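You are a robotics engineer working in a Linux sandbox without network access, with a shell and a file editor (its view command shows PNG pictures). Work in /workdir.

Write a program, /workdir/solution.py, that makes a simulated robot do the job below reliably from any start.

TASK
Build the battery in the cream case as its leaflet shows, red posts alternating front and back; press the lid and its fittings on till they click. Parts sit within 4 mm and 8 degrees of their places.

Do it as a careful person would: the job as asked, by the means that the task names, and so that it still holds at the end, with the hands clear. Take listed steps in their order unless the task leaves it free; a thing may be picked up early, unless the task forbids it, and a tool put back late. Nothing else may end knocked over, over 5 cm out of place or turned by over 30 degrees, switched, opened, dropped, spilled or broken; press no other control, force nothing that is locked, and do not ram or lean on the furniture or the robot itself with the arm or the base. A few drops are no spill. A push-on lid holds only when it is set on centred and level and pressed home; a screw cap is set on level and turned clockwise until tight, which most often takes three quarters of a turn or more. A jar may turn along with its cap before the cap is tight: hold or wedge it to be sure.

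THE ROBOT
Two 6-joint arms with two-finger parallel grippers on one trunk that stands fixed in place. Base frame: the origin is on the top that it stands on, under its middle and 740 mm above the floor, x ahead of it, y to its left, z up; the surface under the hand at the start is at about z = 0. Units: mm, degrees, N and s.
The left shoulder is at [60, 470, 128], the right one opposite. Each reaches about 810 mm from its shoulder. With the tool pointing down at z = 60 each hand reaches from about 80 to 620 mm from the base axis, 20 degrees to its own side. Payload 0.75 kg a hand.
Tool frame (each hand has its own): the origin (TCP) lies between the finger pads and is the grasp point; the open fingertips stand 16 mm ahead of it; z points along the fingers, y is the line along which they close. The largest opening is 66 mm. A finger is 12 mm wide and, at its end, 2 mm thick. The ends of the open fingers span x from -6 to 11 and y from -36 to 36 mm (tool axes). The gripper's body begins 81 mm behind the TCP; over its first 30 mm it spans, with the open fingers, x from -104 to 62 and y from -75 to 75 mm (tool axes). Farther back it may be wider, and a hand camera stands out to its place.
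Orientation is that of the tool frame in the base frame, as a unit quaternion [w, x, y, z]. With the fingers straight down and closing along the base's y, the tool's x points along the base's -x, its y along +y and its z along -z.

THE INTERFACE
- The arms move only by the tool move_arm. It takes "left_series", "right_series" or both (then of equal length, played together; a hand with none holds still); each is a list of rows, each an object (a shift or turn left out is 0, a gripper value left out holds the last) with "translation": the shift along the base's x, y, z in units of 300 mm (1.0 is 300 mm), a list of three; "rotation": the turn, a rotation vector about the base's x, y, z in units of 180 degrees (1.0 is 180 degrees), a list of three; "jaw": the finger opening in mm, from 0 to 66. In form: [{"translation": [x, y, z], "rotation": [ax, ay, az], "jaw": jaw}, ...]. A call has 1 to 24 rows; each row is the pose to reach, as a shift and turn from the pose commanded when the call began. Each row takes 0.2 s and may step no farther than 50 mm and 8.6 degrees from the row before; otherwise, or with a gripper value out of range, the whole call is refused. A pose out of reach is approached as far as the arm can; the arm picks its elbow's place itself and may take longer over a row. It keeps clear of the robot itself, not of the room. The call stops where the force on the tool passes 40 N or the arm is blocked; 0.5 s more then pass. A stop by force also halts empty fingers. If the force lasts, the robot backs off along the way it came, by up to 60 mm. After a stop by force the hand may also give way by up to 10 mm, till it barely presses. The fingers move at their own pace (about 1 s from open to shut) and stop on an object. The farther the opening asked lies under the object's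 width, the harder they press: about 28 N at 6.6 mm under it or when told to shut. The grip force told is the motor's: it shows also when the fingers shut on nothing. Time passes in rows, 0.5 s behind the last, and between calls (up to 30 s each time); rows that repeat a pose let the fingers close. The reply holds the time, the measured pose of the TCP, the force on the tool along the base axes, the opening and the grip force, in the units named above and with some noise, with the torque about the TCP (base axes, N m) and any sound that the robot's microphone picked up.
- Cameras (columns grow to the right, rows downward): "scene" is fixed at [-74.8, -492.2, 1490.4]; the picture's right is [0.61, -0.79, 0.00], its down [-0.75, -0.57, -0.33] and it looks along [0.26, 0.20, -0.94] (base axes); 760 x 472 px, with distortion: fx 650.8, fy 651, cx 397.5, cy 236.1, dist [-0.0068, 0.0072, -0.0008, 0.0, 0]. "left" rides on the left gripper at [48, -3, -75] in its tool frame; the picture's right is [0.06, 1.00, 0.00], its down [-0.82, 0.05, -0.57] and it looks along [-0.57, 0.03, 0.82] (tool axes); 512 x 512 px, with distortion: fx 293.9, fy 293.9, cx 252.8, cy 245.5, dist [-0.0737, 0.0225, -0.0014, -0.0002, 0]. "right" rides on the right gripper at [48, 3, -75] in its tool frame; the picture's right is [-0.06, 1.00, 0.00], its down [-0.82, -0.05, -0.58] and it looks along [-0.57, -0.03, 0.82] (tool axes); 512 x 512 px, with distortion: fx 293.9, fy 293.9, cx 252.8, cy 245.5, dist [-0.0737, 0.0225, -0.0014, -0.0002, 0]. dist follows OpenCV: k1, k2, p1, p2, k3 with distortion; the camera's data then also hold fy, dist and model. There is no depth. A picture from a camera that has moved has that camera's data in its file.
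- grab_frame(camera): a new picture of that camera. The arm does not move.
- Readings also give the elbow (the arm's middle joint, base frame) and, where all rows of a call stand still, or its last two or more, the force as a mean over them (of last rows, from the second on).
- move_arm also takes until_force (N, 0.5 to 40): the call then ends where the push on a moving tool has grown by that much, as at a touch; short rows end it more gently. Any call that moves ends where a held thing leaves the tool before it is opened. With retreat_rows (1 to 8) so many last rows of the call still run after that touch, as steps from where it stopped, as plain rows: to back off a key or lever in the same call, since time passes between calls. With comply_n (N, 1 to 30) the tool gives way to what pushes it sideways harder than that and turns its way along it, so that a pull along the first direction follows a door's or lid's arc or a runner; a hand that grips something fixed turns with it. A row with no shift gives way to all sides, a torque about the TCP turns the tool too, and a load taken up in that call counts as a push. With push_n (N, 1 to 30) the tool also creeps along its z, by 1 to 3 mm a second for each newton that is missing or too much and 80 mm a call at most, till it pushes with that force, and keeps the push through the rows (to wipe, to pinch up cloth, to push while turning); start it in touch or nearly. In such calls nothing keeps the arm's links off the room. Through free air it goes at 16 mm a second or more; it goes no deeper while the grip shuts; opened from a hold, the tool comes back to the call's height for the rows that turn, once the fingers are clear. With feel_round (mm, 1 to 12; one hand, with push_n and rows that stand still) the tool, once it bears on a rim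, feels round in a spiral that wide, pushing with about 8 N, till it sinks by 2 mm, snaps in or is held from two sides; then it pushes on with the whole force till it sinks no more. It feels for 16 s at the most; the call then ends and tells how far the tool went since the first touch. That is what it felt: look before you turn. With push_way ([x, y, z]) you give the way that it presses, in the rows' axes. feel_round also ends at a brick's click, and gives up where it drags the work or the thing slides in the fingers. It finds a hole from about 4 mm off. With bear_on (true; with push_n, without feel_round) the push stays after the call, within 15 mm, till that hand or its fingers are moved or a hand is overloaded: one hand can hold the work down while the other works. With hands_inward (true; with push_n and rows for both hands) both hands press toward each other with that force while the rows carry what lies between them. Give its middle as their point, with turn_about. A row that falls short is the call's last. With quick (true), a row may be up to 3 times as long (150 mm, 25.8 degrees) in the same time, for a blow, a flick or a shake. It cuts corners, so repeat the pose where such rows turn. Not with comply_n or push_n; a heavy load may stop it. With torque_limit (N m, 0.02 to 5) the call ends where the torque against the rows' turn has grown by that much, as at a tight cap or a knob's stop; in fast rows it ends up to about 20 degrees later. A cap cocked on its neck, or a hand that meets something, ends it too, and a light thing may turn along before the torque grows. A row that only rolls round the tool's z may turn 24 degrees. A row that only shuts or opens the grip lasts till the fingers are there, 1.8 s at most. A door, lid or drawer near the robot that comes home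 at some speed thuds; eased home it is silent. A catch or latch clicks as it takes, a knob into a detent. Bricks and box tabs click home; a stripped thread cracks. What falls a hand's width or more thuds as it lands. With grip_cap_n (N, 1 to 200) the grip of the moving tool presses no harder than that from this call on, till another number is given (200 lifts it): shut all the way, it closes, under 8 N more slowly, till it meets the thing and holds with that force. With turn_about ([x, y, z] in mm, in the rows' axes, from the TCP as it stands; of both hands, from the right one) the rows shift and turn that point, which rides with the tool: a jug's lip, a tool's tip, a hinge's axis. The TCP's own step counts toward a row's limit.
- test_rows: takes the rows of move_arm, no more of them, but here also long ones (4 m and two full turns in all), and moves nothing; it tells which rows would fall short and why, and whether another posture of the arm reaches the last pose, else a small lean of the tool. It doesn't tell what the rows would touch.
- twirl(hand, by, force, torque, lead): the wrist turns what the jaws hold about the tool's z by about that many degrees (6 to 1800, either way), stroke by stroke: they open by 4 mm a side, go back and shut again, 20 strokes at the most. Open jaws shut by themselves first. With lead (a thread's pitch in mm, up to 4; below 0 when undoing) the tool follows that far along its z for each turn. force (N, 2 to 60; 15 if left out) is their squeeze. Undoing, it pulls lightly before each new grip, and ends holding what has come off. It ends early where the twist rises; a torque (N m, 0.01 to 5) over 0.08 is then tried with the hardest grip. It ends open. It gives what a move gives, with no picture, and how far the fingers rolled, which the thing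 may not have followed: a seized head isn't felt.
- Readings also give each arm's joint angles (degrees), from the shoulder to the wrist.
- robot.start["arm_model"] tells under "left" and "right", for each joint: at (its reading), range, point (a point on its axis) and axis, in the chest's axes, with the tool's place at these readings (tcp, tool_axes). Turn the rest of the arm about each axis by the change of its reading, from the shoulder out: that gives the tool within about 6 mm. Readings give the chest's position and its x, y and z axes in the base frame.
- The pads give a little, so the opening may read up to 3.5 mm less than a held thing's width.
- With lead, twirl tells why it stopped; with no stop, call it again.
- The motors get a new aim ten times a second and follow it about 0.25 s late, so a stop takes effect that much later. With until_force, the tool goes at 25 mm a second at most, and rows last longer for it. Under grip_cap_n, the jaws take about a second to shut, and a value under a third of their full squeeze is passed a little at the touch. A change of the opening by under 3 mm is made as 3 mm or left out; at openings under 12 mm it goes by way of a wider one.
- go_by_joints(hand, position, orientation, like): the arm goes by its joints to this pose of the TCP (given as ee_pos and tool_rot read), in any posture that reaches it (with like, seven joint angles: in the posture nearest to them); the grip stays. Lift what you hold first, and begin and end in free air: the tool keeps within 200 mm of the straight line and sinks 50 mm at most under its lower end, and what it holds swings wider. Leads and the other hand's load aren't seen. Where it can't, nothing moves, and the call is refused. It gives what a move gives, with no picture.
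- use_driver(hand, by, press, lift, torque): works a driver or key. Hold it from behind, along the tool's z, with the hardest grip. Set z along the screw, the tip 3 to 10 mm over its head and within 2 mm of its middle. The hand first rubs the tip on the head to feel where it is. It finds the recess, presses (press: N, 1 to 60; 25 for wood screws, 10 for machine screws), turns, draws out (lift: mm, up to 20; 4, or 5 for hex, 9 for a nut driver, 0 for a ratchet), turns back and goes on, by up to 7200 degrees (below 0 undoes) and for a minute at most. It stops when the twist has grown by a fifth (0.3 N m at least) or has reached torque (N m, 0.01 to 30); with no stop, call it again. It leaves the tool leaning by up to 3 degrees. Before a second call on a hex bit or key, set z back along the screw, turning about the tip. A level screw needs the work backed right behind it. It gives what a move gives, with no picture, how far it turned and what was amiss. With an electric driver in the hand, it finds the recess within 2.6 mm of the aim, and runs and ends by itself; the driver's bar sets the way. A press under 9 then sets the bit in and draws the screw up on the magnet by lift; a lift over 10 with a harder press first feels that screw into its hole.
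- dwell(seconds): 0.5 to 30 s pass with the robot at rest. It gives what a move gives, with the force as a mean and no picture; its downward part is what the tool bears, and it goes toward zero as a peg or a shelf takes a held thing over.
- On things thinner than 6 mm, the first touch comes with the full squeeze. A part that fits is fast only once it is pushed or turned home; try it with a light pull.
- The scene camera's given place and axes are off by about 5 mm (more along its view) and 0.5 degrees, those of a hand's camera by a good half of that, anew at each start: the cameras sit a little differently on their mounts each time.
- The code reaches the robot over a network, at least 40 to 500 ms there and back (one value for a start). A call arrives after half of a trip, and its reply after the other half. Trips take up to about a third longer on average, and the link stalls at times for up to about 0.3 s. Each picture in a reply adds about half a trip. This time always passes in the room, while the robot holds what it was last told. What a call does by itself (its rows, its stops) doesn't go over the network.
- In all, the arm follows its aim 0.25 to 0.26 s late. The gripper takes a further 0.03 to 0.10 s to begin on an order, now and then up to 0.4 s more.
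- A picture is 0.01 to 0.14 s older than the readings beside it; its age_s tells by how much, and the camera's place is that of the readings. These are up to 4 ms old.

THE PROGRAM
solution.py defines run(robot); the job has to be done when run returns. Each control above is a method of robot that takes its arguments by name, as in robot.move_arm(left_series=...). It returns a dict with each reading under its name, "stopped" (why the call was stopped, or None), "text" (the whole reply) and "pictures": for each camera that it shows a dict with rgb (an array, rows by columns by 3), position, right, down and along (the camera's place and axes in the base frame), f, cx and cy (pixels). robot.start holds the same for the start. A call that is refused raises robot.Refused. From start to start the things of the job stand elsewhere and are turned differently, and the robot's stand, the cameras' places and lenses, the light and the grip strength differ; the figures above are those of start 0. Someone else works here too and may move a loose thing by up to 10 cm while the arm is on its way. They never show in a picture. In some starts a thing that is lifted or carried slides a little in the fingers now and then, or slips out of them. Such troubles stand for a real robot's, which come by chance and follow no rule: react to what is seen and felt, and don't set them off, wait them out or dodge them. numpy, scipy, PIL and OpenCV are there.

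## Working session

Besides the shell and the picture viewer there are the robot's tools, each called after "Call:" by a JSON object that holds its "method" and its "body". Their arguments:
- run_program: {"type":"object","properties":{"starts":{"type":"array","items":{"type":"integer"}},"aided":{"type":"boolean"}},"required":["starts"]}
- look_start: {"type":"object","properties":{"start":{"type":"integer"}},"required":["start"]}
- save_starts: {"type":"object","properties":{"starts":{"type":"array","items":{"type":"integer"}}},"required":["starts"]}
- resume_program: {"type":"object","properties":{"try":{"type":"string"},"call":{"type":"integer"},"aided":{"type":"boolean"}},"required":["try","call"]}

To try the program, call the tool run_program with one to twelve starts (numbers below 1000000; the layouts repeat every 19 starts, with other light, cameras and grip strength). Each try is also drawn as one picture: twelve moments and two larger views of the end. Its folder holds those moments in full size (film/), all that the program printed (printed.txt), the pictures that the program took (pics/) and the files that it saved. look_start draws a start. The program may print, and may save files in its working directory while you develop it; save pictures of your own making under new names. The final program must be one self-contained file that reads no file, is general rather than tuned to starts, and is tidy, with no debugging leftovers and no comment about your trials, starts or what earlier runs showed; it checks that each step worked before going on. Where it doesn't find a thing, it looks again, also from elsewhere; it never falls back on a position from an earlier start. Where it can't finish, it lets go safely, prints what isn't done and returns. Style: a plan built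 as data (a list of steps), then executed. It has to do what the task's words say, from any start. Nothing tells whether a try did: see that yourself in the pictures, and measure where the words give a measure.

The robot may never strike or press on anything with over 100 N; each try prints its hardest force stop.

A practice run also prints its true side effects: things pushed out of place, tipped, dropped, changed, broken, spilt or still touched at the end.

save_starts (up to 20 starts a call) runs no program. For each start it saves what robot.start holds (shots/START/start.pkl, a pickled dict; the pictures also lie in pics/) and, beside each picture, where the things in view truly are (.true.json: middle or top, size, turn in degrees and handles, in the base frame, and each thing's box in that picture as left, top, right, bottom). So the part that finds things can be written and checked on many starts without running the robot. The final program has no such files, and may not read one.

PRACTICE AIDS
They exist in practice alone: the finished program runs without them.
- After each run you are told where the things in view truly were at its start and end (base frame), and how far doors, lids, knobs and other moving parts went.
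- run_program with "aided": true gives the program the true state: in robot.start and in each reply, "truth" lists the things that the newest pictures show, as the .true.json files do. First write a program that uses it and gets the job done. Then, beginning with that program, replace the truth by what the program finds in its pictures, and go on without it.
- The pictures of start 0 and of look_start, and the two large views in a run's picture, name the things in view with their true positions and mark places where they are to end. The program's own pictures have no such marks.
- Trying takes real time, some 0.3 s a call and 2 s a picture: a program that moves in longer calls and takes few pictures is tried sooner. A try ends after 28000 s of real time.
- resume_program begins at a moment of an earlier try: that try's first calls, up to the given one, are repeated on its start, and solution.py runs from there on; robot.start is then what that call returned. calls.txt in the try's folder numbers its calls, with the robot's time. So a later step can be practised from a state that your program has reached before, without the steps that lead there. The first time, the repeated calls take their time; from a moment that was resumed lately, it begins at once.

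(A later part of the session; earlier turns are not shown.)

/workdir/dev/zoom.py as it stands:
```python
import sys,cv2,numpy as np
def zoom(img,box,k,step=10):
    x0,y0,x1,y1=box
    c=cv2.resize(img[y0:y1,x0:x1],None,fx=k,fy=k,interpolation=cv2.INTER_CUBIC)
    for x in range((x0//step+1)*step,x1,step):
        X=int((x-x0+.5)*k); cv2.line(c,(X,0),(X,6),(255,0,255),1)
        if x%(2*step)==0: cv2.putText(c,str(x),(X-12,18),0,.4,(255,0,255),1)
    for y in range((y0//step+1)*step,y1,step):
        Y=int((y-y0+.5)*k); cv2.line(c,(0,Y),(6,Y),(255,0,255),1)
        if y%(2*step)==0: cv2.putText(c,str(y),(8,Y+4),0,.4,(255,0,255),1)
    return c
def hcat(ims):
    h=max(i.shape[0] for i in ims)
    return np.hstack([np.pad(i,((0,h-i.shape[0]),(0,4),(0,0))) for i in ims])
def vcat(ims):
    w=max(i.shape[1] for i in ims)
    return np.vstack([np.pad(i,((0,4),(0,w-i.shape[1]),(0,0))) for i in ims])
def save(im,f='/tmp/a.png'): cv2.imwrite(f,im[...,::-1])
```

```bash
cd /workdir && ls dev dev/parts runs && wc -l dev/parts/*.py dev/lab.py dev/exp1.py
```

```text
dev:
__pycache__
arm.py
dims.py
exp1.py
f1.py
f2.py
f3.py
f4.py
g1.py
g2.pkl
g2.py
g3.py
g4.py
g5.pkl
g5.py
g6.py
g7.py
g8.py
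g9.py
geo.py
kin.py
lab.py
mont.py
parts
rec.py
t1.py
t2.py
util.py
vis.py
zoom.py

dev/parts:
p1_geometry.py
p2_vision.py
p3_arm.py
p4_shapes.py
p5_planning.py
p6_bench.py
p7_hands.py
p8_job.py

runs:
002_start10
003_start14
004_start14
005_start14
005_start6
005_start9
006_start14
007_start14
008_start9
009_start14
010_start14
011_start14
  191 dev/parts/p1_geometry.py
  274 dev/parts/p2_vision.py
  170 dev/parts/p3_arm.py
   94 dev/parts/p4_shapes.py
   95 dev/parts/p5_planning.py
   75 dev/parts/p6_bench.py
  180 dev/parts/p7_hands.py
   67 dev/parts/p8_job.py
   30 dev/lab.py
   25 dev/exp1.py
 1201 total
```

```bash
cd /workdir && cat dev/parts/p1_geometry.py dev/parts/p2_vision.py
```

```text
import cv2
import numpy as np
from scipy.spatial.transform import Rotation


# ---------------------------------------------------------------- rigid motions

def rx(a):
    c, s = np.cos(a), np.sin(a)
    return np.array([[1, 0, 0], [0, c, -s], [0, s, c]])


def ry(a):
    c, s = np.cos(a), np.sin(a)
    return np.array([[c, 0, s], [0, 1, 0], [-s, 0, c]])


def rz(a):
    c, s = np.cos(a), np.sin(a)
    return np.array([[c, -s, 0], [s, c, 0], [0, 0, 1]])


def pose(R=None, p=(0, 0, 0)):
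    T = np.eye(4)
    T[:3, 3] = p
    if R is not None:
        T[:3, :3] = R
    return T


def place(x=0, y=0, z=0, yaw=0):
    return pose(rz(np.radians(yaw)), (x, y, z))


def inv(T):
    return pose(T[:3, :3].T, -T[:3, :3].T @ T[:3, 3])


def apply(T, points):
    return np.asarray(points) @ T[:3, :3].T + T[:3, 3]


def twist(v):
    return pose(Rotation.from_rotvec(v[3:]).as_matrix(), v[:3])


def untwist(T):
    return np.r_[T[:3, 3], Rotation.from_matrix(T[:3, :3]).as_rotvec()]


def adjoint(T):
    R, (x, y, z) = T[:3, :3], T[:3, 3]
    return np.block([[R, np.array([[0, -z, y], [z, 0, -x], [-y, x, 0]]) @ R], [np.zeros((3, 3)), R]])


def shifted(T, x=0, y=0, z=0):
    return pose(T[:3, :3], T[:3, 3] + (x, y, z))


def between(A, B, share):
    turn = Rotation.from_matrix(B[:3, :3] @ A[:3, :3].T).as_rotvec()
    return pose(Rotation.from_rotvec(turn * share).as_matrix() @ A[:3, :3],
                A[:3, 3] + share * (B[:3, 3] - A[:3, 3]))


def apart(A, B):
    """Distance (mm) and angle (degrees) between two poses."""
    v = untwist(inv(A) @ B)
    return np.linalg.norm(v[:3]), np.degrees(np.linalg.norm(v[3:]))


def yaw_of(T):
    return np.degrees(np.arctan2(T[1, 0], T[0, 0]))


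def tilt_of(T):
    return np.degrees(np.arccos(np.clip(T[2, 2], -1, 1)))


def spread(mm, degrees):
    """Covariance of a pose from its deviations along and about its own axes."""
    return np.diag(np.r_[np.broadcast_to(mm, 3), np.radians(np.broadcast_to(degrees, 3))] ** 2)


def pointing(yaw=0, lean=0):
    """Tool axes: fingers down, turned by yaw, then leaning about the line along which they close."""
    return rz(np.radians(yaw)) @ ry(-np.radians(lean)) @ np.diag([-1., 1, -1])


# ---------------------------------------------------------------- the arms' kinematics

SHOULDER = {'left': np.array([60, 470, 128.]), 'right': np.array([60, -470, 128.])}
BONES = [(0, 0, 0), (0, 0, 0), (59.55, 0, 300), (0, 0, 300), (0, 0, 0), (0, 0, 0)]
HINGES = [rz, ry, ry, rz, ry, rz]
HAND_LENGTH = 199.75
LOWEST = np.radians([-170, -100, 22, -100, 15, -171])
HIGHEST = np.radians([170, 67, 170, 100, 123, 171])


def forward(hand, q):
    upper = rz(q[0]) @ ry(q[1])
    fore = upper @ ry(q[2])
    R = fore @ rz(q[3]) @ ry(q[4]) @ rz(q[5])
    return pose(R, SHOULDER[hand] + upper @ BONES[2] + fore @ BONES[3] + R[:, 2] * HAND_LENGTH)


def backward(hand, T):
    """Joint angles, elbow up, for a tool pose; beyond reach, those of the stretched arm."""
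    wrist = T[:3, 3] - HAND_LENGTH * T[:3, 2] - SHOULDER[hand]
    a, b, crank = np.hypot(BONES[2][0], BONES[2][2]), BONES[3][2], np.arctan2(BONES[2][0], BONES[2][2])
    bend = np.arccos(np.clip((wrist @ wrist - a * a - b * b) / (2 * a * b), -1, 1))
    q0 = np.arctan2(wrist[1], wrist[0])
    q1 = np.arctan2(np.hypot(*wrist[:2]), wrist[2]) - np.arctan2(b * np.sin(bend), a + b * np.cos(bend)) - crank
    M = (rz(q0) @ ry(q1 + bend + crank)).T @ T[:3, :3]
    return np.array([q0, q1, bend + crank, np.arctan2(M[1, 2], M[0, 2]),
                     np.arccos(np.clip(M[2, 2], -1, 1)), np.arctan2(M[2, 1], -M[2, 0])])


def read_pose(reply, hand):
    w, x, y, z = reply[hand + '_tool_rot']
    return pose(Rotation.from_quat([x, y, z, w]).as_matrix(), reply[hand + '_ee_pos'])


def camera_pose(picture):
    u, _, vt = np.linalg.svd(np.array([picture['right'], picture['down'], picture['along']], float).T)
    return pose(u @ vt, picture['position'])


class Calibration:
    """Where tool and camera truly are: a small rigid error before each joint and in the camera's mount."""

    def __init__(self, hand, start):
        self.hand = hand
        self.mount = inv(read_pose(start, hand)) @ camera_pose(start['pictures'][hand])
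        prior = np.tile([.3, .3, .3, .1, .1, .1], (7, 1))
        prior[0, :5] = 3, 3, 1.5, .3, .3
        prior[1, 3] = .3
        prior[range(6), (5, 4, 4, 5, 4, 5)] = 1.2, .7, .7, 3, 2, 3
        prior[6] = 3, 3, 4, .3, .3, .3
        prior[:, 3:] = np.radians(prior[:, 3:])
        self.prior = prior.ravel()
        self.covariance = np.diag(self.prior ** 2)
        self.adopt(np.zeros(42))

    def adopt(self, errors):
        self.errors = errors
        self.steps = [pose(p=BONES[j]) @ twist(errors[6 * j:6 * j + 6]) for j in range(6)]
        self.eye = self.mount @ twist(errors[36:])

    def chain(self, q):
        T, frames = pose(p=SHOULDER[self.hand]), []
        for step, hinge, angle in zip(self.steps, HINGES, q):
            frames.append(T @ step)
            T = frames[-1] @ pose(hinge(angle))
        tool = T @ pose(p=(0, 0, HAND_LENGTH))
        return tool, frames + [tool @ self.eye]

    def tool(self, q):
        return self.chain(q)[0]

    def joints(self, T):
        """The joint readings at which the tool truly is at T."""
        q = backward(self.hand, T)
        for _ in range(4):
            q = backward(self.hand, T @ inv(self.tool(q)) @ forward(self.hand, q))
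        return q

    def sensitivity(self, q, T):
        """How the seen pose of a thing at T changes with the errors."""
        return np.hstack([adjoint(inv(T) @ frame) for frame in self.chain(q)[1]])

    def solve(self, sightings, T, doubt):
        """Fits the errors, and the place on the table of one thing, to (joints, pose in camera, covariance)."""
        prior, slide = np.r_[self.prior, doubt], np.zeros(3)
        for round_ in range(8):
            H, b = np.diag(prior ** -2.), -np.r_[self.errors, slide] / prior ** 2
            misfits = []
            for q, seen, covariance in sightings:
                e = untwist(inv(T) @ self.tool(q) @ self.eye @ seen)
                J = np.c_[self.sensitivity(q, T), -np.eye(6)[:, [0, 1, 5]]]
                weight = np.linalg.inv(covariance)
                misfits.append(e @ weight @ e)
                weight = weight / (1 + misfits[-1] / (12 * 4 ** max(0, 4 - round_)))
                H += J.T @ weight @ J
                b -= J.T @ weight @ e
            step = np.linalg.solve(H, b)
            self.adopt(self.errors + step[:42])
            slide += step[42:]
            T = T @ twist([step[42], step[43], 0, 0, 0, step[44]])
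        self.covariance = np.linalg.inv(H)[:42, :42]
        return T, np.array(misfits)


# ---------------------------------------------------------------- shapes, as solids and as edges to be seen

ANY = np.zeros(3)
BRIGHT = np.array([.577, .577, .577])
RED = np.array([.816, -.408, -.408])
GREEN = np.array([-.408, .816, -.408])
BLUE = np.array([-.707, 0, .707])
YELLOW = np.array([.408, .408, -.816])


class Shape:
    """Boxes and upright cylinders, with edge points: place, tangent, outward, colour inside less outside."""

    def __init__(self, tint=ANY):
        self.tint = tint
        self.boxes, self.cylinders, self.flanks, self.edges = [], [], [], []

    def edge(self, points, tangent, outward, hue):
        self.edges.append(np.hstack(np.broadcast_arrays(points, tangent, outward, hue)))

    def line(self, a, b, outward, gap, hue=ANY):
        a, b = np.array(a, float), np.array(b, float)
        length = np.linalg.norm(b - a)
        share = np.linspace(0, 1, max(int(length / gap), 2) + 2)[1:-1, None]
        self.edge(a + share * (b - a), (b - a) / length, outward, hue)

    def frame(self, x0, x1, y0, y1, z, gap, hue=ANY):
        for x, y, side in ((x0, y0, -1), (x1, y1, 1)):
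            self.line((x0, y, z), (x1, y, z), (0, side, 0), gap, hue)
            self.line((x, y0, z), (x, y1, z), (side, 0, 0), gap, hue)

    def ring(self, x, y, z, r, count, hue=ANY):
        a = (np.arange(count) + .5) * 2 * np.pi / count
        outward = np.c_[np.cos(a), np.sin(a), 0 * a]
        self.edge(outward * r + (x, y, z), np.c_[-np.sin(a), np.cos(a), 0 * a], outward, hue)

    def box(self, x0, x1, y0, y1, z0, z1, gap=None, top=ANY, foot=True):
        self.boxes.append(((x0, y0, z0), (x1, y1, z1)))
        if gap:
            self.frame(x0, x1, y0, y1, z1, gap, top)
            if foot:
                self.frame(x0, x1, y0, y1, z0, gap)
            for x in (x0, x1):
                for y in (y0, y1):
                    self.line((x, y, z0), (x, y, z1), (x - (x0 + x1) / 2, y - (y0 + y1) / 2, 0), gap)

    def cylinder(self, x, y, r, z0, z1, count=0, top=True, foot=False):
        self.cylinders.append((x, y, r, z0, z1))
        if count:
            self.flanks.append((x, y, r, z0, z1, max(2, int(count * (z1 - z0) / (7 * r)))))
            for z, shown in ((z0, foot), (z1, top)):
                if shown:
                    self.ring(x, y, z, r, count)

    def distance(self, points):
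        """How far each point lies outside the solids; below 0 within."""
        gaps = []
        if self.boxes:
            B = np.array(self.boxes, float)
            gaps.append(np.maximum(B[:, 0] - points[:, None], points[:, None] - B[:, 1]))
        if self.cylinders:
            C, z = np.array(self.cylinders, float), points[:, 2:]
            side = np.linalg.norm(points[:, None, :2] - C[:, :2], axis=2) - C[:, 2]
            gaps.append(np.stack([side, np.maximum(C[:, 3] - z, z - C[:, 4]), side * 0 - 1e3], 2))
        gaps = np.concatenate(gaps, 1)
        return (np.linalg.norm(gaps.clip(0), axis=2) + gaps.max(2).clip(None, 0)).min(1)

    def edge_points(self, eye):
        rows = list(self.edges)
        for x, y, r, z0, z1, count in self.flanks:
            distance = np.hypot(eye[0] - x, eye[1] - y)
            if distance > 1.5 * r:
                for a in np.arctan2(eye[1] - y, eye[0] - x) + np.arccos(r / distance) * np.array([-1, 1]):
                    row = np.tile([x + r * np.cos(a), y + r * np.sin(a), 0, 0, 0, 1, np.cos(a), np.sin(a), 0, 0, 0, 0], (count, 1))
                    row[:, 2] = np.linspace(z0, z1, count + 2)[1:-1]
                    rows.append(row)
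        return np.vstack(rows)

    def hides(self, eye, points, grow=-.2, reach=1.):
        """Whether a solid lies on the ray from the eye to each point (farther, with a reach over 1)."""
        D = points - eye
        D = np.where(abs(D) < 1e-9, 1e-9, D)
        hidden = np.zeros(len(points), bool)
        if self.boxes:
            B = np.array(self.boxes, float)
            a, b = (B[:, 0] - grow - eye) / D[:, None], (B[:, 1] + grow - eye) / D[:, None]
            enter, leave = np.minimum(a, b).max(2), np.maximum(a, b).min(2)
            hidden |= ((enter < leave) & (enter < reach) & (leave > 0)).any(1)
        if self.cylinders:
            C = np.array(self.cylinders, float)
            e = eye[:2] - C[:, :2]
            A, B = (D[:, :2] ** 2).sum(1)[:, None], D[:, :2] @ e.T
            square = B * B - A * ((e * e).sum(1) - (C[:, 2] + grow) ** 2)
            root = np.sqrt(np.maximum(square, 0))
            a, b = (C[:, 3] - grow - eye[2]) / D[:, 2:], (C[:, 4] + grow - eye[2]) / D[:, 2:]
            enter = np.maximum((-B - root) / A, np.minimum(a, b))
            leave = np.minimum((root - B) / A, np.maximum(a, b))
            hidden |= ((square > 0) & (enter < leave) & (enter < reach) & (leave > 0)).any(1)
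        return hidden


# A finger in sections along the tool's z: z, x from, x to, and its inner and outer y beyond half the opening.
FINGER = [(16, -3, 8.5, 0, 2), (0, -9, 14, 1.5, 11), (-20, -17, 20, 3.5, 19), (-45, -26, 30, 6, 26), (-62, -26, 30, 7, 26)]


class View:
    """A picture with its lens and the camera's true pose."""

    def __init__(self, picture, T):
        self.T = T
        self.rgb = picture['rgb'].astype(np.float32)
        self.size = np.array(self.rgb.shape[1::-1])
        self.focal = np.array([picture['f'], picture.get('fy', picture['f'])])
        self.centre = np.array([picture['cx'], picture['cy']])
        self.lens = np.array(picture['dist'], float)
        self.masked = np.zeros(self.rgb.shape[:2], np.uint8)

    def project(self, points):
        """Pixels of points given in the camera's frame."""
        z = np.maximum(points[..., 2], 1.)
        x, y = points[..., 0] / z, points[..., 1] / z
        r = np.minimum(x * x + y * y, 4)
        k1, k2, p1, p2, k3 = self.lens
        gain = 1 + r * (k1 + r * (k2 + r * k3))
        return self.centre + self.focal * np.stack([x * gain + 2 * p1 * x * y + p2 * (r + 2 * x * x),
                                                    y * gain + p1 * (r + 2 * y * y) + 2 * p2 * x * y], -1)

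    def pixels(self, points):
        return self.project(apply(inv(self.T), points))

    def rays(self, pixels):
        K = np.array([[self.focal[0], 0, self.centre[0]], [0, self.focal[1], self.centre[1]], [0, 0, 1]])
        flat = cv2.undistortPoints(np.array(pixels, float).reshape(-1, 1, 2), K, self.lens).reshape(-1, 2)
        return np.c_[flat, np.ones(len(flat))] @ self.T[:3, :3].T

    def on_level(self, pixels, z):
        rays = self.rays(pixels)
        return self.T[:3, 3] + rays * (z - self.T[2, 3]) / np.minimum(rays[:, 2:], -.05)

    def shows(self, pixels):
        u, v = np.moveaxis(np.clip(np.round(pixels), 0, self.size - 1).astype(int), -1, 0)
        return (pixels > 3).all(-1) & (pixels < self.size - 4).all(-1) & (self.masked[v, u] == 0)

    def mask_fingers(self, eye, width, margin):
        for side in (-1, 1):
            for pair in zip(FINGER, FINGER[1:]):
                corners = [(x, side * (width / 2 + y), z) for z, x0, x1, y0, y1 in pair for x in (x0, x1) for y in (y0, y1)]
                corners = apply(inv(eye), corners)
                pixels = self.project(corners) if corners[:, 2].min() > 25 else self.centre + .9 * self.focal * corners[:, :2] / np.maximum(corners[:, 2:], 3)
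                cv2.fillConvexPoly(self.masked, cv2.convexHull(np.round(pixels).astype(np.int32)), 1)
        self.masked = cv2.dilate(self.masked, cv2.getStructuringElement(cv2.MORPH_ELLIPSE, (2 * margin + 1,) * 2))


def sample(image, pixels):
    grid = pixels.reshape(len(pixels), -1, 2).astype(np.float32)
    found = cv2.remap(image, grid[..., 0], grid[..., 1], cv2.INTER_LINEAR, borderMode=cv2.BORDER_REPLICATE)
    return found.reshape(pixels.shape[:-1] + image.shape[2:])


# ---------------------------------------------------------------- fitting a shape to pictures

def outline(view, shape, T, others=()):
    """The edge points that the view should show: places, pixels, outward normals and colour steps."""
    seen = inv(view.T) @ T
    eye = inv(seen)[:3, 3]
    rows = shape.edge_points(eye)
    points = apply(seen, rows[:, :3])
    rows = rows[(points[:, 2] > 20) & view.shows(view.project(points))]
    rows = rows[~shape.hides(eye, rows[:, :3])]
    for other, where in others:
        relative = inv(where) @ T
        rows = rows[~other.hides(apply(relative, eye), apply(relative, rows[:, :3]), grow=.7)]
    ray = rows[:, :3] - eye
    across = np.cross(ray / np.linalg.norm(ray, axis=1, keepdims=True), rows[:, 3:6])
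    length = np.linalg.norm(across, axis=1)
    rows, across = rows[length > .2], (across / (length[:, None] + 1e-9))[length > .2]
    places, hues = rows[:, :3], rows[:, 9:]
    across *= np.where((across * rows[:, 6:9]).sum(1) < 0, -1, 1)[:, None]
    before, behind = (shape.hides(eye, places + step * across, grow=0, reach=9.) for step in (.4, -.4))
    rim = (before != behind) & ~hues.any(1)
    hues = np.where(rim[:, None], shape.tint, hues)
    across[rim & before] *= -1
    pixels = view.project(apply(seen, places))
    along = view.project(apply(seen, places + .1 * rows[:, 3:6])) - pixels
    normals = np.c_[along[:, 1], -along[:, 0]] / (np.linalg.norm(along, axis=1, keepdims=True) + 1e-12)
    normals *= np.sign(((view.project(apply(seen, places + .1 * across)) - pixels) * normals).sum(1))[:, None]
    return places, pixels, normals, hues


def nearest_steps(view, pixels, normals, hues, width):
    """For each edge point, how far along its normal the picture has a fitting step, and how clear that is."""
    offsets = np.arange(-int(2 * width) - 2, int(2 * width) + 2.1, .5)
    grid = pixels[:, None] + offsets[:, None] * normals[:, None]
    along = np.c_[-normals[:, 1], normals[:, 0]][:, None]
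    colours = cv2.GaussianBlur(sum(sample(view.rgb, grid + k * along) for k in (-1, 0, 1)) / 3, (7, 1), 1.2)
    steps = (colours[:, :-4] - colours[:, 4:]) / 2
    strength = np.where(hues.any(1)[:, None], (steps * hues[:, None]).sum(2), np.linalg.norm(steps, axis=2))
    a, b, c = strength[:, :-2], strength[:, 1:-1], strength[:, 2:]
    contrast = np.maximum(b, 0) / (colours[:, 3:-3].mean(2) + 30)
    merit = ((b >= a) & (b > c) & (contrast > .012)) * contrast / (contrast + .05) * np.exp(-.5 * (offsets[3:-3] / width) ** 2)
    best = np.arange(len(merit)), merit.argmax(1)
    a, b, c, contrast = a[best], b[best], c[best], contrast[best]
    return (offsets[3:-3][best[1]] + .25 * (a - c) / np.minimum(a - 2 * b + c, -1e-6),
            (merit[best] > 0) * contrast / (contrast + .03))


class Fit:
    def __init__(self, T, covariance, score, count):
        self.T, self.covariance, self.score, self.count = T, covariance, score, count


def refine(views, shape, guess, doubt, others=(), start=None, widths=(3, 2, 1.5, 1, 1)):
    """Draws the shape onto the edges of the pictures. The score is the share of its edges that were found."""
    T, firm = guess if start is None else start, np.linalg.inv(doubt)
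    for width in widths:
        found = []
        for view in views:
            places, pixels, normals, hues = outline(view, shape, T, others)
            if len(places):
                seen = inv(view.T) @ T
                slope = np.stack([((view.project(apply(seen, places + .01 * axis)) - pixels) * normals).sum(1) / .01
                                  for axis in np.eye(3)], 1)
                found.append(np.column_stack([slope, np.cross(places, slope), *nearest_steps(view, pixels, normals, hues, width)]))
        if sum(map(len, found)) < 8:
            return Fit(guess, doubt, 0, 0)
        found = np.vstack(found)
        J, offset, clear = found[:, :6], found[:, 6], found[:, 7]
        step, pull = np.zeros(6), firm @ untwist(inv(guess) @ T)
        for _ in range(3):
            weight = clear / (1 + ((offset - J @ step) / (.6 * width)) ** 2) ** 2
            H = J.T @ (weight[:, None] * J) + firm
            step = np.linalg.solve(H, J.T @ (weight * offset) - pull)
        T = T @ twist(step)
    return Fit(T, np.linalg.inv(H), (clear * (abs(offset - J @ step) < 1)).mean(), len(found))


def search(view, shape, guess, doubt, others=(), tries=1200, seed=0):
    """Tries many poses around a guess, coarse to fine, and gives the one whose edges lie best."""
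    rng = np.random.default_rng(seed)
    places, _, normals, hues = outline(view, shape, guess, others)
    if len(places) < 8:
        return guess
    chosen = rng.permutation(len(places))[:140]
    places, normals, hues = places[chosen], normals[chosen].astype(np.float32), hues[chosen].astype(np.float32)
    root, middle, scatter = np.linalg.cholesky(doubt), np.zeros(6), np.eye(6)
    for blur in (3, 2, 1.5, 1):
        image = cv2.GaussianBlur(view.rgb, (0, 0), blur)
        scale = blur / 8 / (image.mean(2, keepdims=True) + 30)
        draws = middle + rng.standard_normal((tries, 6)) @ scatter.T
        draws[0] = middle
        moves = draws @ root.T
        points = places @ Rotation.from_rotvec(moves[:, 3:]).as_matrix().transpose(0, 2, 1) + moves[:, None, :3]
        pixels = view.project(apply(inv(view.T) @ guess, points).astype(np.float32))
        du, dv = (sample(cv2.Sobel(image, -1, *order) * scale, pixels) for order in ((1, 0), (0, 1)))
        inward = -du * normals[:, :1] - dv * normals[:, 1:]
        askew = np.linalg.norm(dv * normals[:, :1] - du * normals[:, 1:], axis=2)
        step = np.where(hues.any(1), (inward * hues).sum(2) - .3 * askew, np.linalg.norm(inward, axis=2) - askew).clip(0)
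        best = draws[np.argsort(.004 * (draws ** 2).sum(1) - (step / (step + .06)).mean(1))[:15]]
        middle = best[:3].mean(0)
        scatter = np.linalg.cholesky(.04 * (best - middle).T @ (best - middle) + .03 * scatter @ scatter.T + 1e-6 * np.eye(6))
    return guess @ twist(root @ best[0])


def locate(views, shape, guess, doubt, others=(), good=.6, searches=2):
    """Refines a guess and, while that fits badly, searches around it."""
    best = refine(views, shape, guess, doubt, others)
    for seed in range(searches):
        if best.score >= good:
            break
        start = search(views[-1], shape, guess, doubt, others, seed=seed)
        best = max(best, refine(views, shape, guess, doubt, others, start), key=lambda fit: fit.score)
    return best
```

```bash
cd /workdir && cat dev/parts/p3_arm.py dev/parts/p4_shapes.py dev/parts/p5_planning.py
```

```text
# ---------------------------------------------------------------- moving an arm

class Trouble(Exception):
    """A step did not go as meant."""


class Arm:
    """One arm, moved between true poses. Its aim leads the joints by their sag and their friction."""

    def __init__(self, robot, hand):
        self.robot, self.hand = robot, hand
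        self.model = Calibration(hand, robot.start)
        self.trim = np.zeros(6)
        self.load = 0.
        self.note(robot.start)
        self.aim = self.q

    def note(self, reply):
        self.reply = reply
        self.q = backward(self.hand, read_pose(reply, self.hand))
        self.width = reply[self.hand + '_width']

    @property
    def tool(self):
        return self.model.tool(self.q)

    def anchor(self, T):
        """Goes to a pose by the robot's own planner, after which the commanded pose is known."""
        turn = Rotation.from_matrix(T[:3, :3]).as_quat()[[3, 0, 1, 2]]
        self.note(self.robot.go_by_joints(hand=self.hand, position=T[:3, 3].tolist(), orientation=turn.tolist()))
        self.aim = backward(self.hand, T)

    def play(self, q):
        """Middle and half width of the band in which each joint comes to rest beside its aim."""
        fore = abs(np.sin(q[1] + q[2]))
        shoulder = .1 + (.58 + .34 * self.load) * abs(np.sin(q[1] + .2) + fore)
        elbow = .1 + (.36 + .4 * self.load) * fore
        return (np.radians([0, shoulder, elbow, 0, 0, 0]) + self.trim,
                np.radians([.14, .12 + .55 * shoulder, .15 + .42 * elbow, .17, .22, .25]))

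    def rows(self, aims):
        origin = forward(self.hand, self.aim)
        return [{'translation': ((T[:3, 3] - origin[:3, 3]) / 300).tolist(),
                 'rotation': (Rotation.from_matrix(T[:3, :3] @ origin[:3, :3].T).as_rotvec() / np.pi).tolist()}
                for T in (forward(self.hand, aim) for aim in aims)]

    def send(self, aims, jaw=None, **options):
        """One call. False where it was stopped or fell short; the aim then is where the arm stands."""
        rows = self.rows(aims)
        if jaw is not None:
            rows = [dict(row, jaw=float(np.clip(jaw, 0, 66))) for row in rows]
        self.note(self.robot.move_arm(**{self.hand + '_series': rows}, **options))
        done = not self.reply['stopped'] and 'out of reach' not in self.reply['text']
        self.aim = aims[-1] if done else self.q
        return done

    def allows(self, path):
        """Whether the robot would follow these joint angles without meeting itself."""
        picks = np.unique(np.linspace(0, len(path) - 1, 24).round().astype(int))
        try:
            reply = self.robot.test_rows(**{self.hand + '_series': self.rows([path[i] for i in picks])})
        except self.robot.Refused:
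            return True
        return 'would fall short' not in reply['text']

    def split(self, a, b, mm=36, degrees=7.):
        """Even steps from one set of joint angles to another, none too long for a row."""
        count = 1
        while True:
            path = [a + (b - a) * i / count for i in range(count + 1)]
            poses = [forward(self.hand, q) for q in path]
            worst = np.max([np.divide(apart(A, B), (mm, degrees)) for A, B in zip(poses, poses[1:])])
            worst = max(worst, np.degrees(abs(b - a)).max() / count / 12)
            if worst <= 1:
                return path[1:]
            count = int(count * worst) + 1

    def straight(self, A, B, step=30):
        distance, angle = apart(A, B)
        count = int(max(distance / step, angle / 6)) + 1
        return [self.model.joints(between(A, B, (i + 1) / count)) for i in range(count)]

    def follow(self, path, jaw=None, free=True, **options):
        """Runs through a list of joint angles. In free air it learns how far the joints now sag."""
        start = last = self.q
        way, aims = np.zeros(6), [self.aim]
        for q in path:
            moves = abs(q - last) > np.radians(.15)
            way, last = np.where(moves, np.sign(q - last), way), np.where(moves, q, last)
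            sag, band = self.play(q)
            aims += self.split(aims[-1], q - sag + way * band, 48, 8.3)
        for first in range(1, len(aims), 24):
            if not self.send(aims[first:first + 24], jaw, **options):
                return False
        if free:
            self.learn(way * ((self.q - start) * way > np.radians(.8)))
        return True

    def learn(self, way):
        sag, band = self.play(self.q)
        lag = self.q - self.aim - sag
        self.trim = self.trim + np.where(way != 0, .5 * (lag + way * band), lag - lag.clip(-band, band))

    def line(self, T, step=30, **options):
        return self.follow(self.straight(self.tool, T, step), **options)

    def reaching(self, point, goal):
        """The turn of the first three joints that brings a point riding with the tool to a goal."""
        turn = np.zeros(6)
        for _ in range(2):
            tool, frames = self.model.chain(self.q + turn)
            at = apply(tool, point)
            J = np.stack([np.cross(F[:3, k], at - F[:3, 3]) for F, k in zip(frames, (2, 1, 1))], 1)
            turn[:3] += np.linalg.solve(J, goal - at)
        return turn

    def radius(self, point):
        return np.hypot(*(apply(self.tool, point) - SHOULDER[self.hand])[:2])

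    def nudge(self, turn, free=True):
        """Turns some joints a little, their play taken up first; the others are left without strain.
        The elbow jerks from rest, so it draws back upward and takes a run."""
        start = self.q
        sag, band = self.play(start)
        way = np.sign(turn)
        way[2] = abs(way[2])
        pull = self.aim + sag - start
        pull = np.where(way == 0, pull.clip(-.5 * band, .5 * band), way * np.maximum(pull * way, .9 * band))
        pull[2] = band[2] if way[2] else pull[2]
        aim = start - sag + pull + turn
        run = [aim - np.radians([0, 0, back, 0, 0, 0]) for back in (2, 2, 1, .3) if way[2]]
        done = self.send(self.split(self.aim, (run or [aim])[0], 20) + run[1:] + [aim] * bool(run))
        if free and done:
            self.learn(way * (np.arange(6) == 2))
        return done

    def correct(self, T, point, above=0., within=.45, turned=.5):
        """One correction toward a pose, judged at a point that rides with the tool. With above, the point is to
        stay that much higher, where the shoulder alone can lower it. True where none was needed."""
        error = untwist(T @ inv(self.tool))[3:]
        turn = self.reaching(point, apply(T, point))
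        radius = self.radius(point)
        askew = np.degrees(np.linalg.norm((error - rz(self.q[0]) @ (0, turn[1] + turn[2], turn[0]))[:2])) > 2.5 * turned
        if askew:
            turn = self.model.joints(T) - self.q
        else:
            turn[5] = (error[2] - turn[0]) / self.tool[2, 2]
        turn[1] -= above / radius
        turn[abs(turn) < (within / radius, (within + .4 * above) / radius, within / 300, .004, .004, np.radians(turned))] = 0
        if turn.any():
            self.nudge(turn)
        return not turn.any()

    def settle(self, T, point=(0, 0, 0), within=.8, turned=1., rounds=5):
        return any(self.correct(T, point, 0, within, turned) for _ in range(rounds))

    def jaws(self, width):
        self.send([self.aim] * 2, width)
        return self.width

    def look(self, margin=4):
        """A new picture of this arm's camera, with the fingers masked."""
        picture = self.robot.grab_frame(camera=self.hand)['pictures'][self.hand]
        self.q = backward(self.hand, camera_pose(picture) @ inv(self.model.mount))
        view = View(picture, self.tool @ self.model.eye)
        view.mask_fingers(self.model.eye, self.width, margin)
        view.q = self.q
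        return view


# ---------------------------------------------------------------- the battery's parts
# Each frame has its origin under the part's middle. The case's x runs from + to -; its label faces -y.

CELL_X = (np.arange(6) - 2.5) * 28
POST_Y = 22


def case_shape():
    shape = Shape()
    shape.box(-85.3, 85.3, -40.8, 40.8, 0, 92)
    shape.frame(-85.3, 85.3, -40.8, 40.8, 92, 4, BRIGHT)
    shape.frame(-85.3, 85.3, -40.8, 40.8, 0, 8)
    for x in (-85.3, 85.3):
        for y in (-40.8, 40.8):
            shape.line((x, y, 0), (x, y, 92), (x, y, 0), 8)
    for x in CELL_X:
        shape.frame(x - 12.55, x + 12.55, -38.1, 38.1, 92, 4.5, -BRIGHT)
    return shape


def pack_shape():
    """The red post is at -y."""
    shape = Shape()
    shape.box(-11.5, 11.5, -36, 36, 0, 70)
    shape.box(-10.1, 10.1, -37, 37, 0, 73)
    shape.frame(-11.5, 11.5, -36, 36, 0, 3.5)
    for side in (-1, 1):
        for x in (-11.5, 11.5):
            shape.line((x, 36 * side, 0), (x, 36 * side, 70), (x, 36 * side, 0), 6)
        y = side * POST_Y
        shape.box(-11, 11, y - 6, y + 6, 70, 78)
        shape.box(-11.5, 11.5, y - 7, y + 7, 77.8, 82.8)
        shape.frame(-11.5, 11.5, y - 7, y + 7, 82.8, 2.7)
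        if side < 0:
            shape.frame(-11.5, 11.5, y - 7, y + 7, 77.8, 2.7, RED)
        shape.cylinder(0, y, 6.8, 82.8, 87.8)
        shape.ring(0, y, 87.8, 6.8, 14)
        shape.cylinder(0, y, 4, 87.8, 102.5, 14)
    return shape


def link_shape():
    shape = Shape()
    shape.box(-23, 23, -8.5, 8.5, 0, 10, 2.5)
    for x in (-14, 14):
        shape.ring(x, 0, 10, 5, 22, -BRIGHT)
    return shape


def pillar_shape():
    shape = Shape()
    shape.cylinder(0, 0, 7.7, 0, 19, 24, top=False, foot=True)
    shape.cylinder(0, 0, 7.4, 19, 38, 24)
    shape.cylinder(0, 0, 5.7, 38, 40)
    shape.ring(0, 0, 40, 5.7, 14)
    return shape


def lid_shape():
    """The red ring is at -x; both rings are at -y."""
    shape = Shape(BLUE)
    shape.box(-89, 89, -44.5, 44.5, 0, 26.9, 5)
    shape.box(-84, 84, -4, 22, 26.9, 39, 5, foot=False)
    shape.cylinder(14, -26, 9, 26.9, 37, 18)
    shape.ring(14, -26, 37, 5.5, 16, -BRIGHT)
    for x in CELL_X:
        shape.ring(x, 9, 39, 5.8, 16, -BRIGHT)
    shape.ring(-70, -POST_Y, 27.2, 13.4, 24, RED)
    shape.ring(-70, -POST_Y, 27.2, 9.6, 20, -RED)
    shape.ring(70, -POST_Y, 27.2, 13.4, 24, -BLUE)
    return shape


def eye_shape():
    shape = Shape(GREEN)
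    shape.cylinder(0, 0, 4.7, 0, 8, 14, top=False, foot=True)
    shape.cylinder(0, 0, 8.3, 8, 17, 30, foot=True)
    return shape


def strip_shape():
    shape = Shape(YELLOW)
    shape.box(-39, 39, -9, 9, 8, 20, 2.5)
    for x in (-28, 0, 28):
        shape.cylinder(x, 0, 5, 0, 8)
    return shape


def cap_shape(tint):
    shape = Shape(tint)
    shape.cylinder(0, 0, 12, 0, 23, 36, foot=True)
    return shape


# ---------------------------------------------------------------- grips and the room they need

class Grip:
    """A way to hold a part: the turns of the hand, the place of the pads' middle, the fingertips' height,
    the width held and how much wider the fingers open for it."""

    def __init__(self, yaws, pads, tips, width, extra, leans=(0, 10, -10, 20, -20, 30, -30, 40, -40)):
        self.yaws, self.pads, self.tips, self.width, self.leans = yaws, pads, tips, width, leans
        self.opening = min(width + extra, 66)
        self.rise = 20

    def poses(self):
        """Each pose of the tool in the part's frame, with its lean."""
        for lean in self.leans:
            a = np.radians(lean)
            reach = (self.pads[2] - self.tips - 5.75 * abs(np.sin(a))) / np.cos(a)
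            for yaw in self.yaws:
                R = pointing(yaw, lean)
                yield pose(R, self.pads - R @ (2.7, 0, 16 - reach)), lean


class Kind:
    def __init__(self, shape, turns, grips, spare_grips=(), load=0.):
        self.load = load
        self.shape, self.turns, self.grips, self.spare_grips = shape, turns, list(grips), list(spare_grips)
        self.points = shape.edge_points(np.array([0, 0, 1e3]))[::4, :3]
        self.round = len(turns) > 2


ALL_ROUND = range(0, 360, 30)
KINDS = {
    'case': Kind(case_shape(), (0,), []),
    'pack': Kind(pack_shape(), (0,), [Grip((0, 180), (0, 0, 97.5), 91.5, 52, 14, (0, 10, -10, 20, -20))],
                 [Grip((0, 180), (0, 0, 97.5), 90.5, 52, 14, (30, -30, 40, -40)), Grip((90, 270), (0, 0, 61), 50, 23, 22)], 1.),
    'link': Kind(link_shape(), (0, 180), [Grip((0, 180), (0, 0, 7), 2.5, 17, 13)], [Grip((90, 270), (0, 0, 7), 2.5, 46, 11)]),
    'pillar': Kind(pillar_shape(), ALL_ROUND, [Grip(ALL_ROUND, (0, 0, 29), 21, 15, 14)]),
    'lid': Kind(lid_shape(), (0,), [Grip((0, 180), (-4, 9, 34.5), 29.5, 26, 12, (0, 10, -10, 20, -20))], load=.4),
    'eye': Kind(eye_shape(), ALL_ROUND, [Grip(ALL_ROUND, (0, 0, 13), 9, 16.6, 13, (0, 10, -10, 20, -20, 30, -30))]),
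    'strip': Kind(strip_shape(), (0, 180), [Grip((0, 180), (0, 0, 15.5), 10.5, 18, 13)]),
    'red cap': Kind(cap_shape(RED), ALL_ROUND, [Grip(ALL_ROUND, (0, 0, 16), 9, 24, 13)]),
    'black cap': Kind(cap_shape(-BRIGHT), ALL_ROUND, [Grip(ALL_ROUND, (0, 0, 16), 9, 24, 13)]),
}

# The gripper's rail, motor, cameras and wrist as boxes in the tool's frame.
HAND_BODY = [((-18, -75, -100), (20, 75, -70)), ((-35, -40, -105), (35, 40, -90)), ((42, -9, -95), (62, 9, -73)),
             ((-112, -25, -140), (-60, 25, -93)), ((-40, -30, -215), (25, 30, -105))]


def hand_points(width):
    """Points on the gripper, each with the room it is to keep."""
    points = []
    for z in (16, 11, 6, 0, -8, -17, -27, -38, -50, -62):
        x0, x1, y0, y1 = (np.interp(-z, -np.array(FINGER)[:, 0], column) for column in np.array(FINGER)[:, 1:].T)
        points += [(x, side * (width / 2 + y), z, np.interp(-z, (-16, 20), (1, 3)))
                   for side in (-1, 1) for x in np.linspace(x0, x1, 3 if z > -20 else 4) for y in (y0, y1)]
    for low, high in HAND_BODY:
        axes = [np.linspace(a, b, int((b - a) / 22) + 2) for a, b in zip(low, high)]
        grid = np.stack(np.meshgrid(*axes), -1).reshape(-1, 3)
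        points += [(*p, 7) for p in grid[((grid == low) | (grid == high)).any(1)]]
    return np.array(points)


def room(points, T, obstacles):
    """What is left at each point, moved by T, of the room it is to keep; 20 mm count as plenty."""
    world = apply(T, points[:, :3])
    low, high = world.min(0) - 30, world.max(0) + 30
    left = np.full(len(points), 20.)
    for shape, where, span in obstacles:
        if (where[:3, 3] > low - span).all() and (where[:3, 3] < high + span).all():
            near = np.linalg.norm(world - where[:3, 3], axis=1) < span + 30
            if near.any():
                left[near] = np.minimum(left[near], shape.distance(apply(inv(where), world[near])) - points[near, 3])
    return left


def strain(arm, T):
    """0 for an easy posture, growing toward the ends of the joints' ranges, and infinite beyond them."""
    q = arm.model.joints(T)
    spare = np.degrees(np.minimum(q - LOWEST, HIGHEST - q))
    if spare.min() < 0 or apart(arm.model.tool(q), T)[0] > 1:
        return np.inf
    return ((1 - spare / (10, 10, 25, 10, 15, 12)).clip(0) ** 2).sum() * 3


def raised(arm, T, height):
    """The pose lifted to a height and, where that is out of reach, drawn toward the arm's easy range."""
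    outward = (T[:3, 3] - SHOULDER[arm.hand]) * (1, 1, 0)
    radius = np.linalg.norm(outward)
    for back in range(0, 200, 15):
        up = shifted(T, *(outward / radius * (max(210 - radius, 0) - back) + (0, 0, max(height - T[2, 3], 0))))
        if arm.model.joints(up)[2] > np.radians(46):
            break
    return up
```

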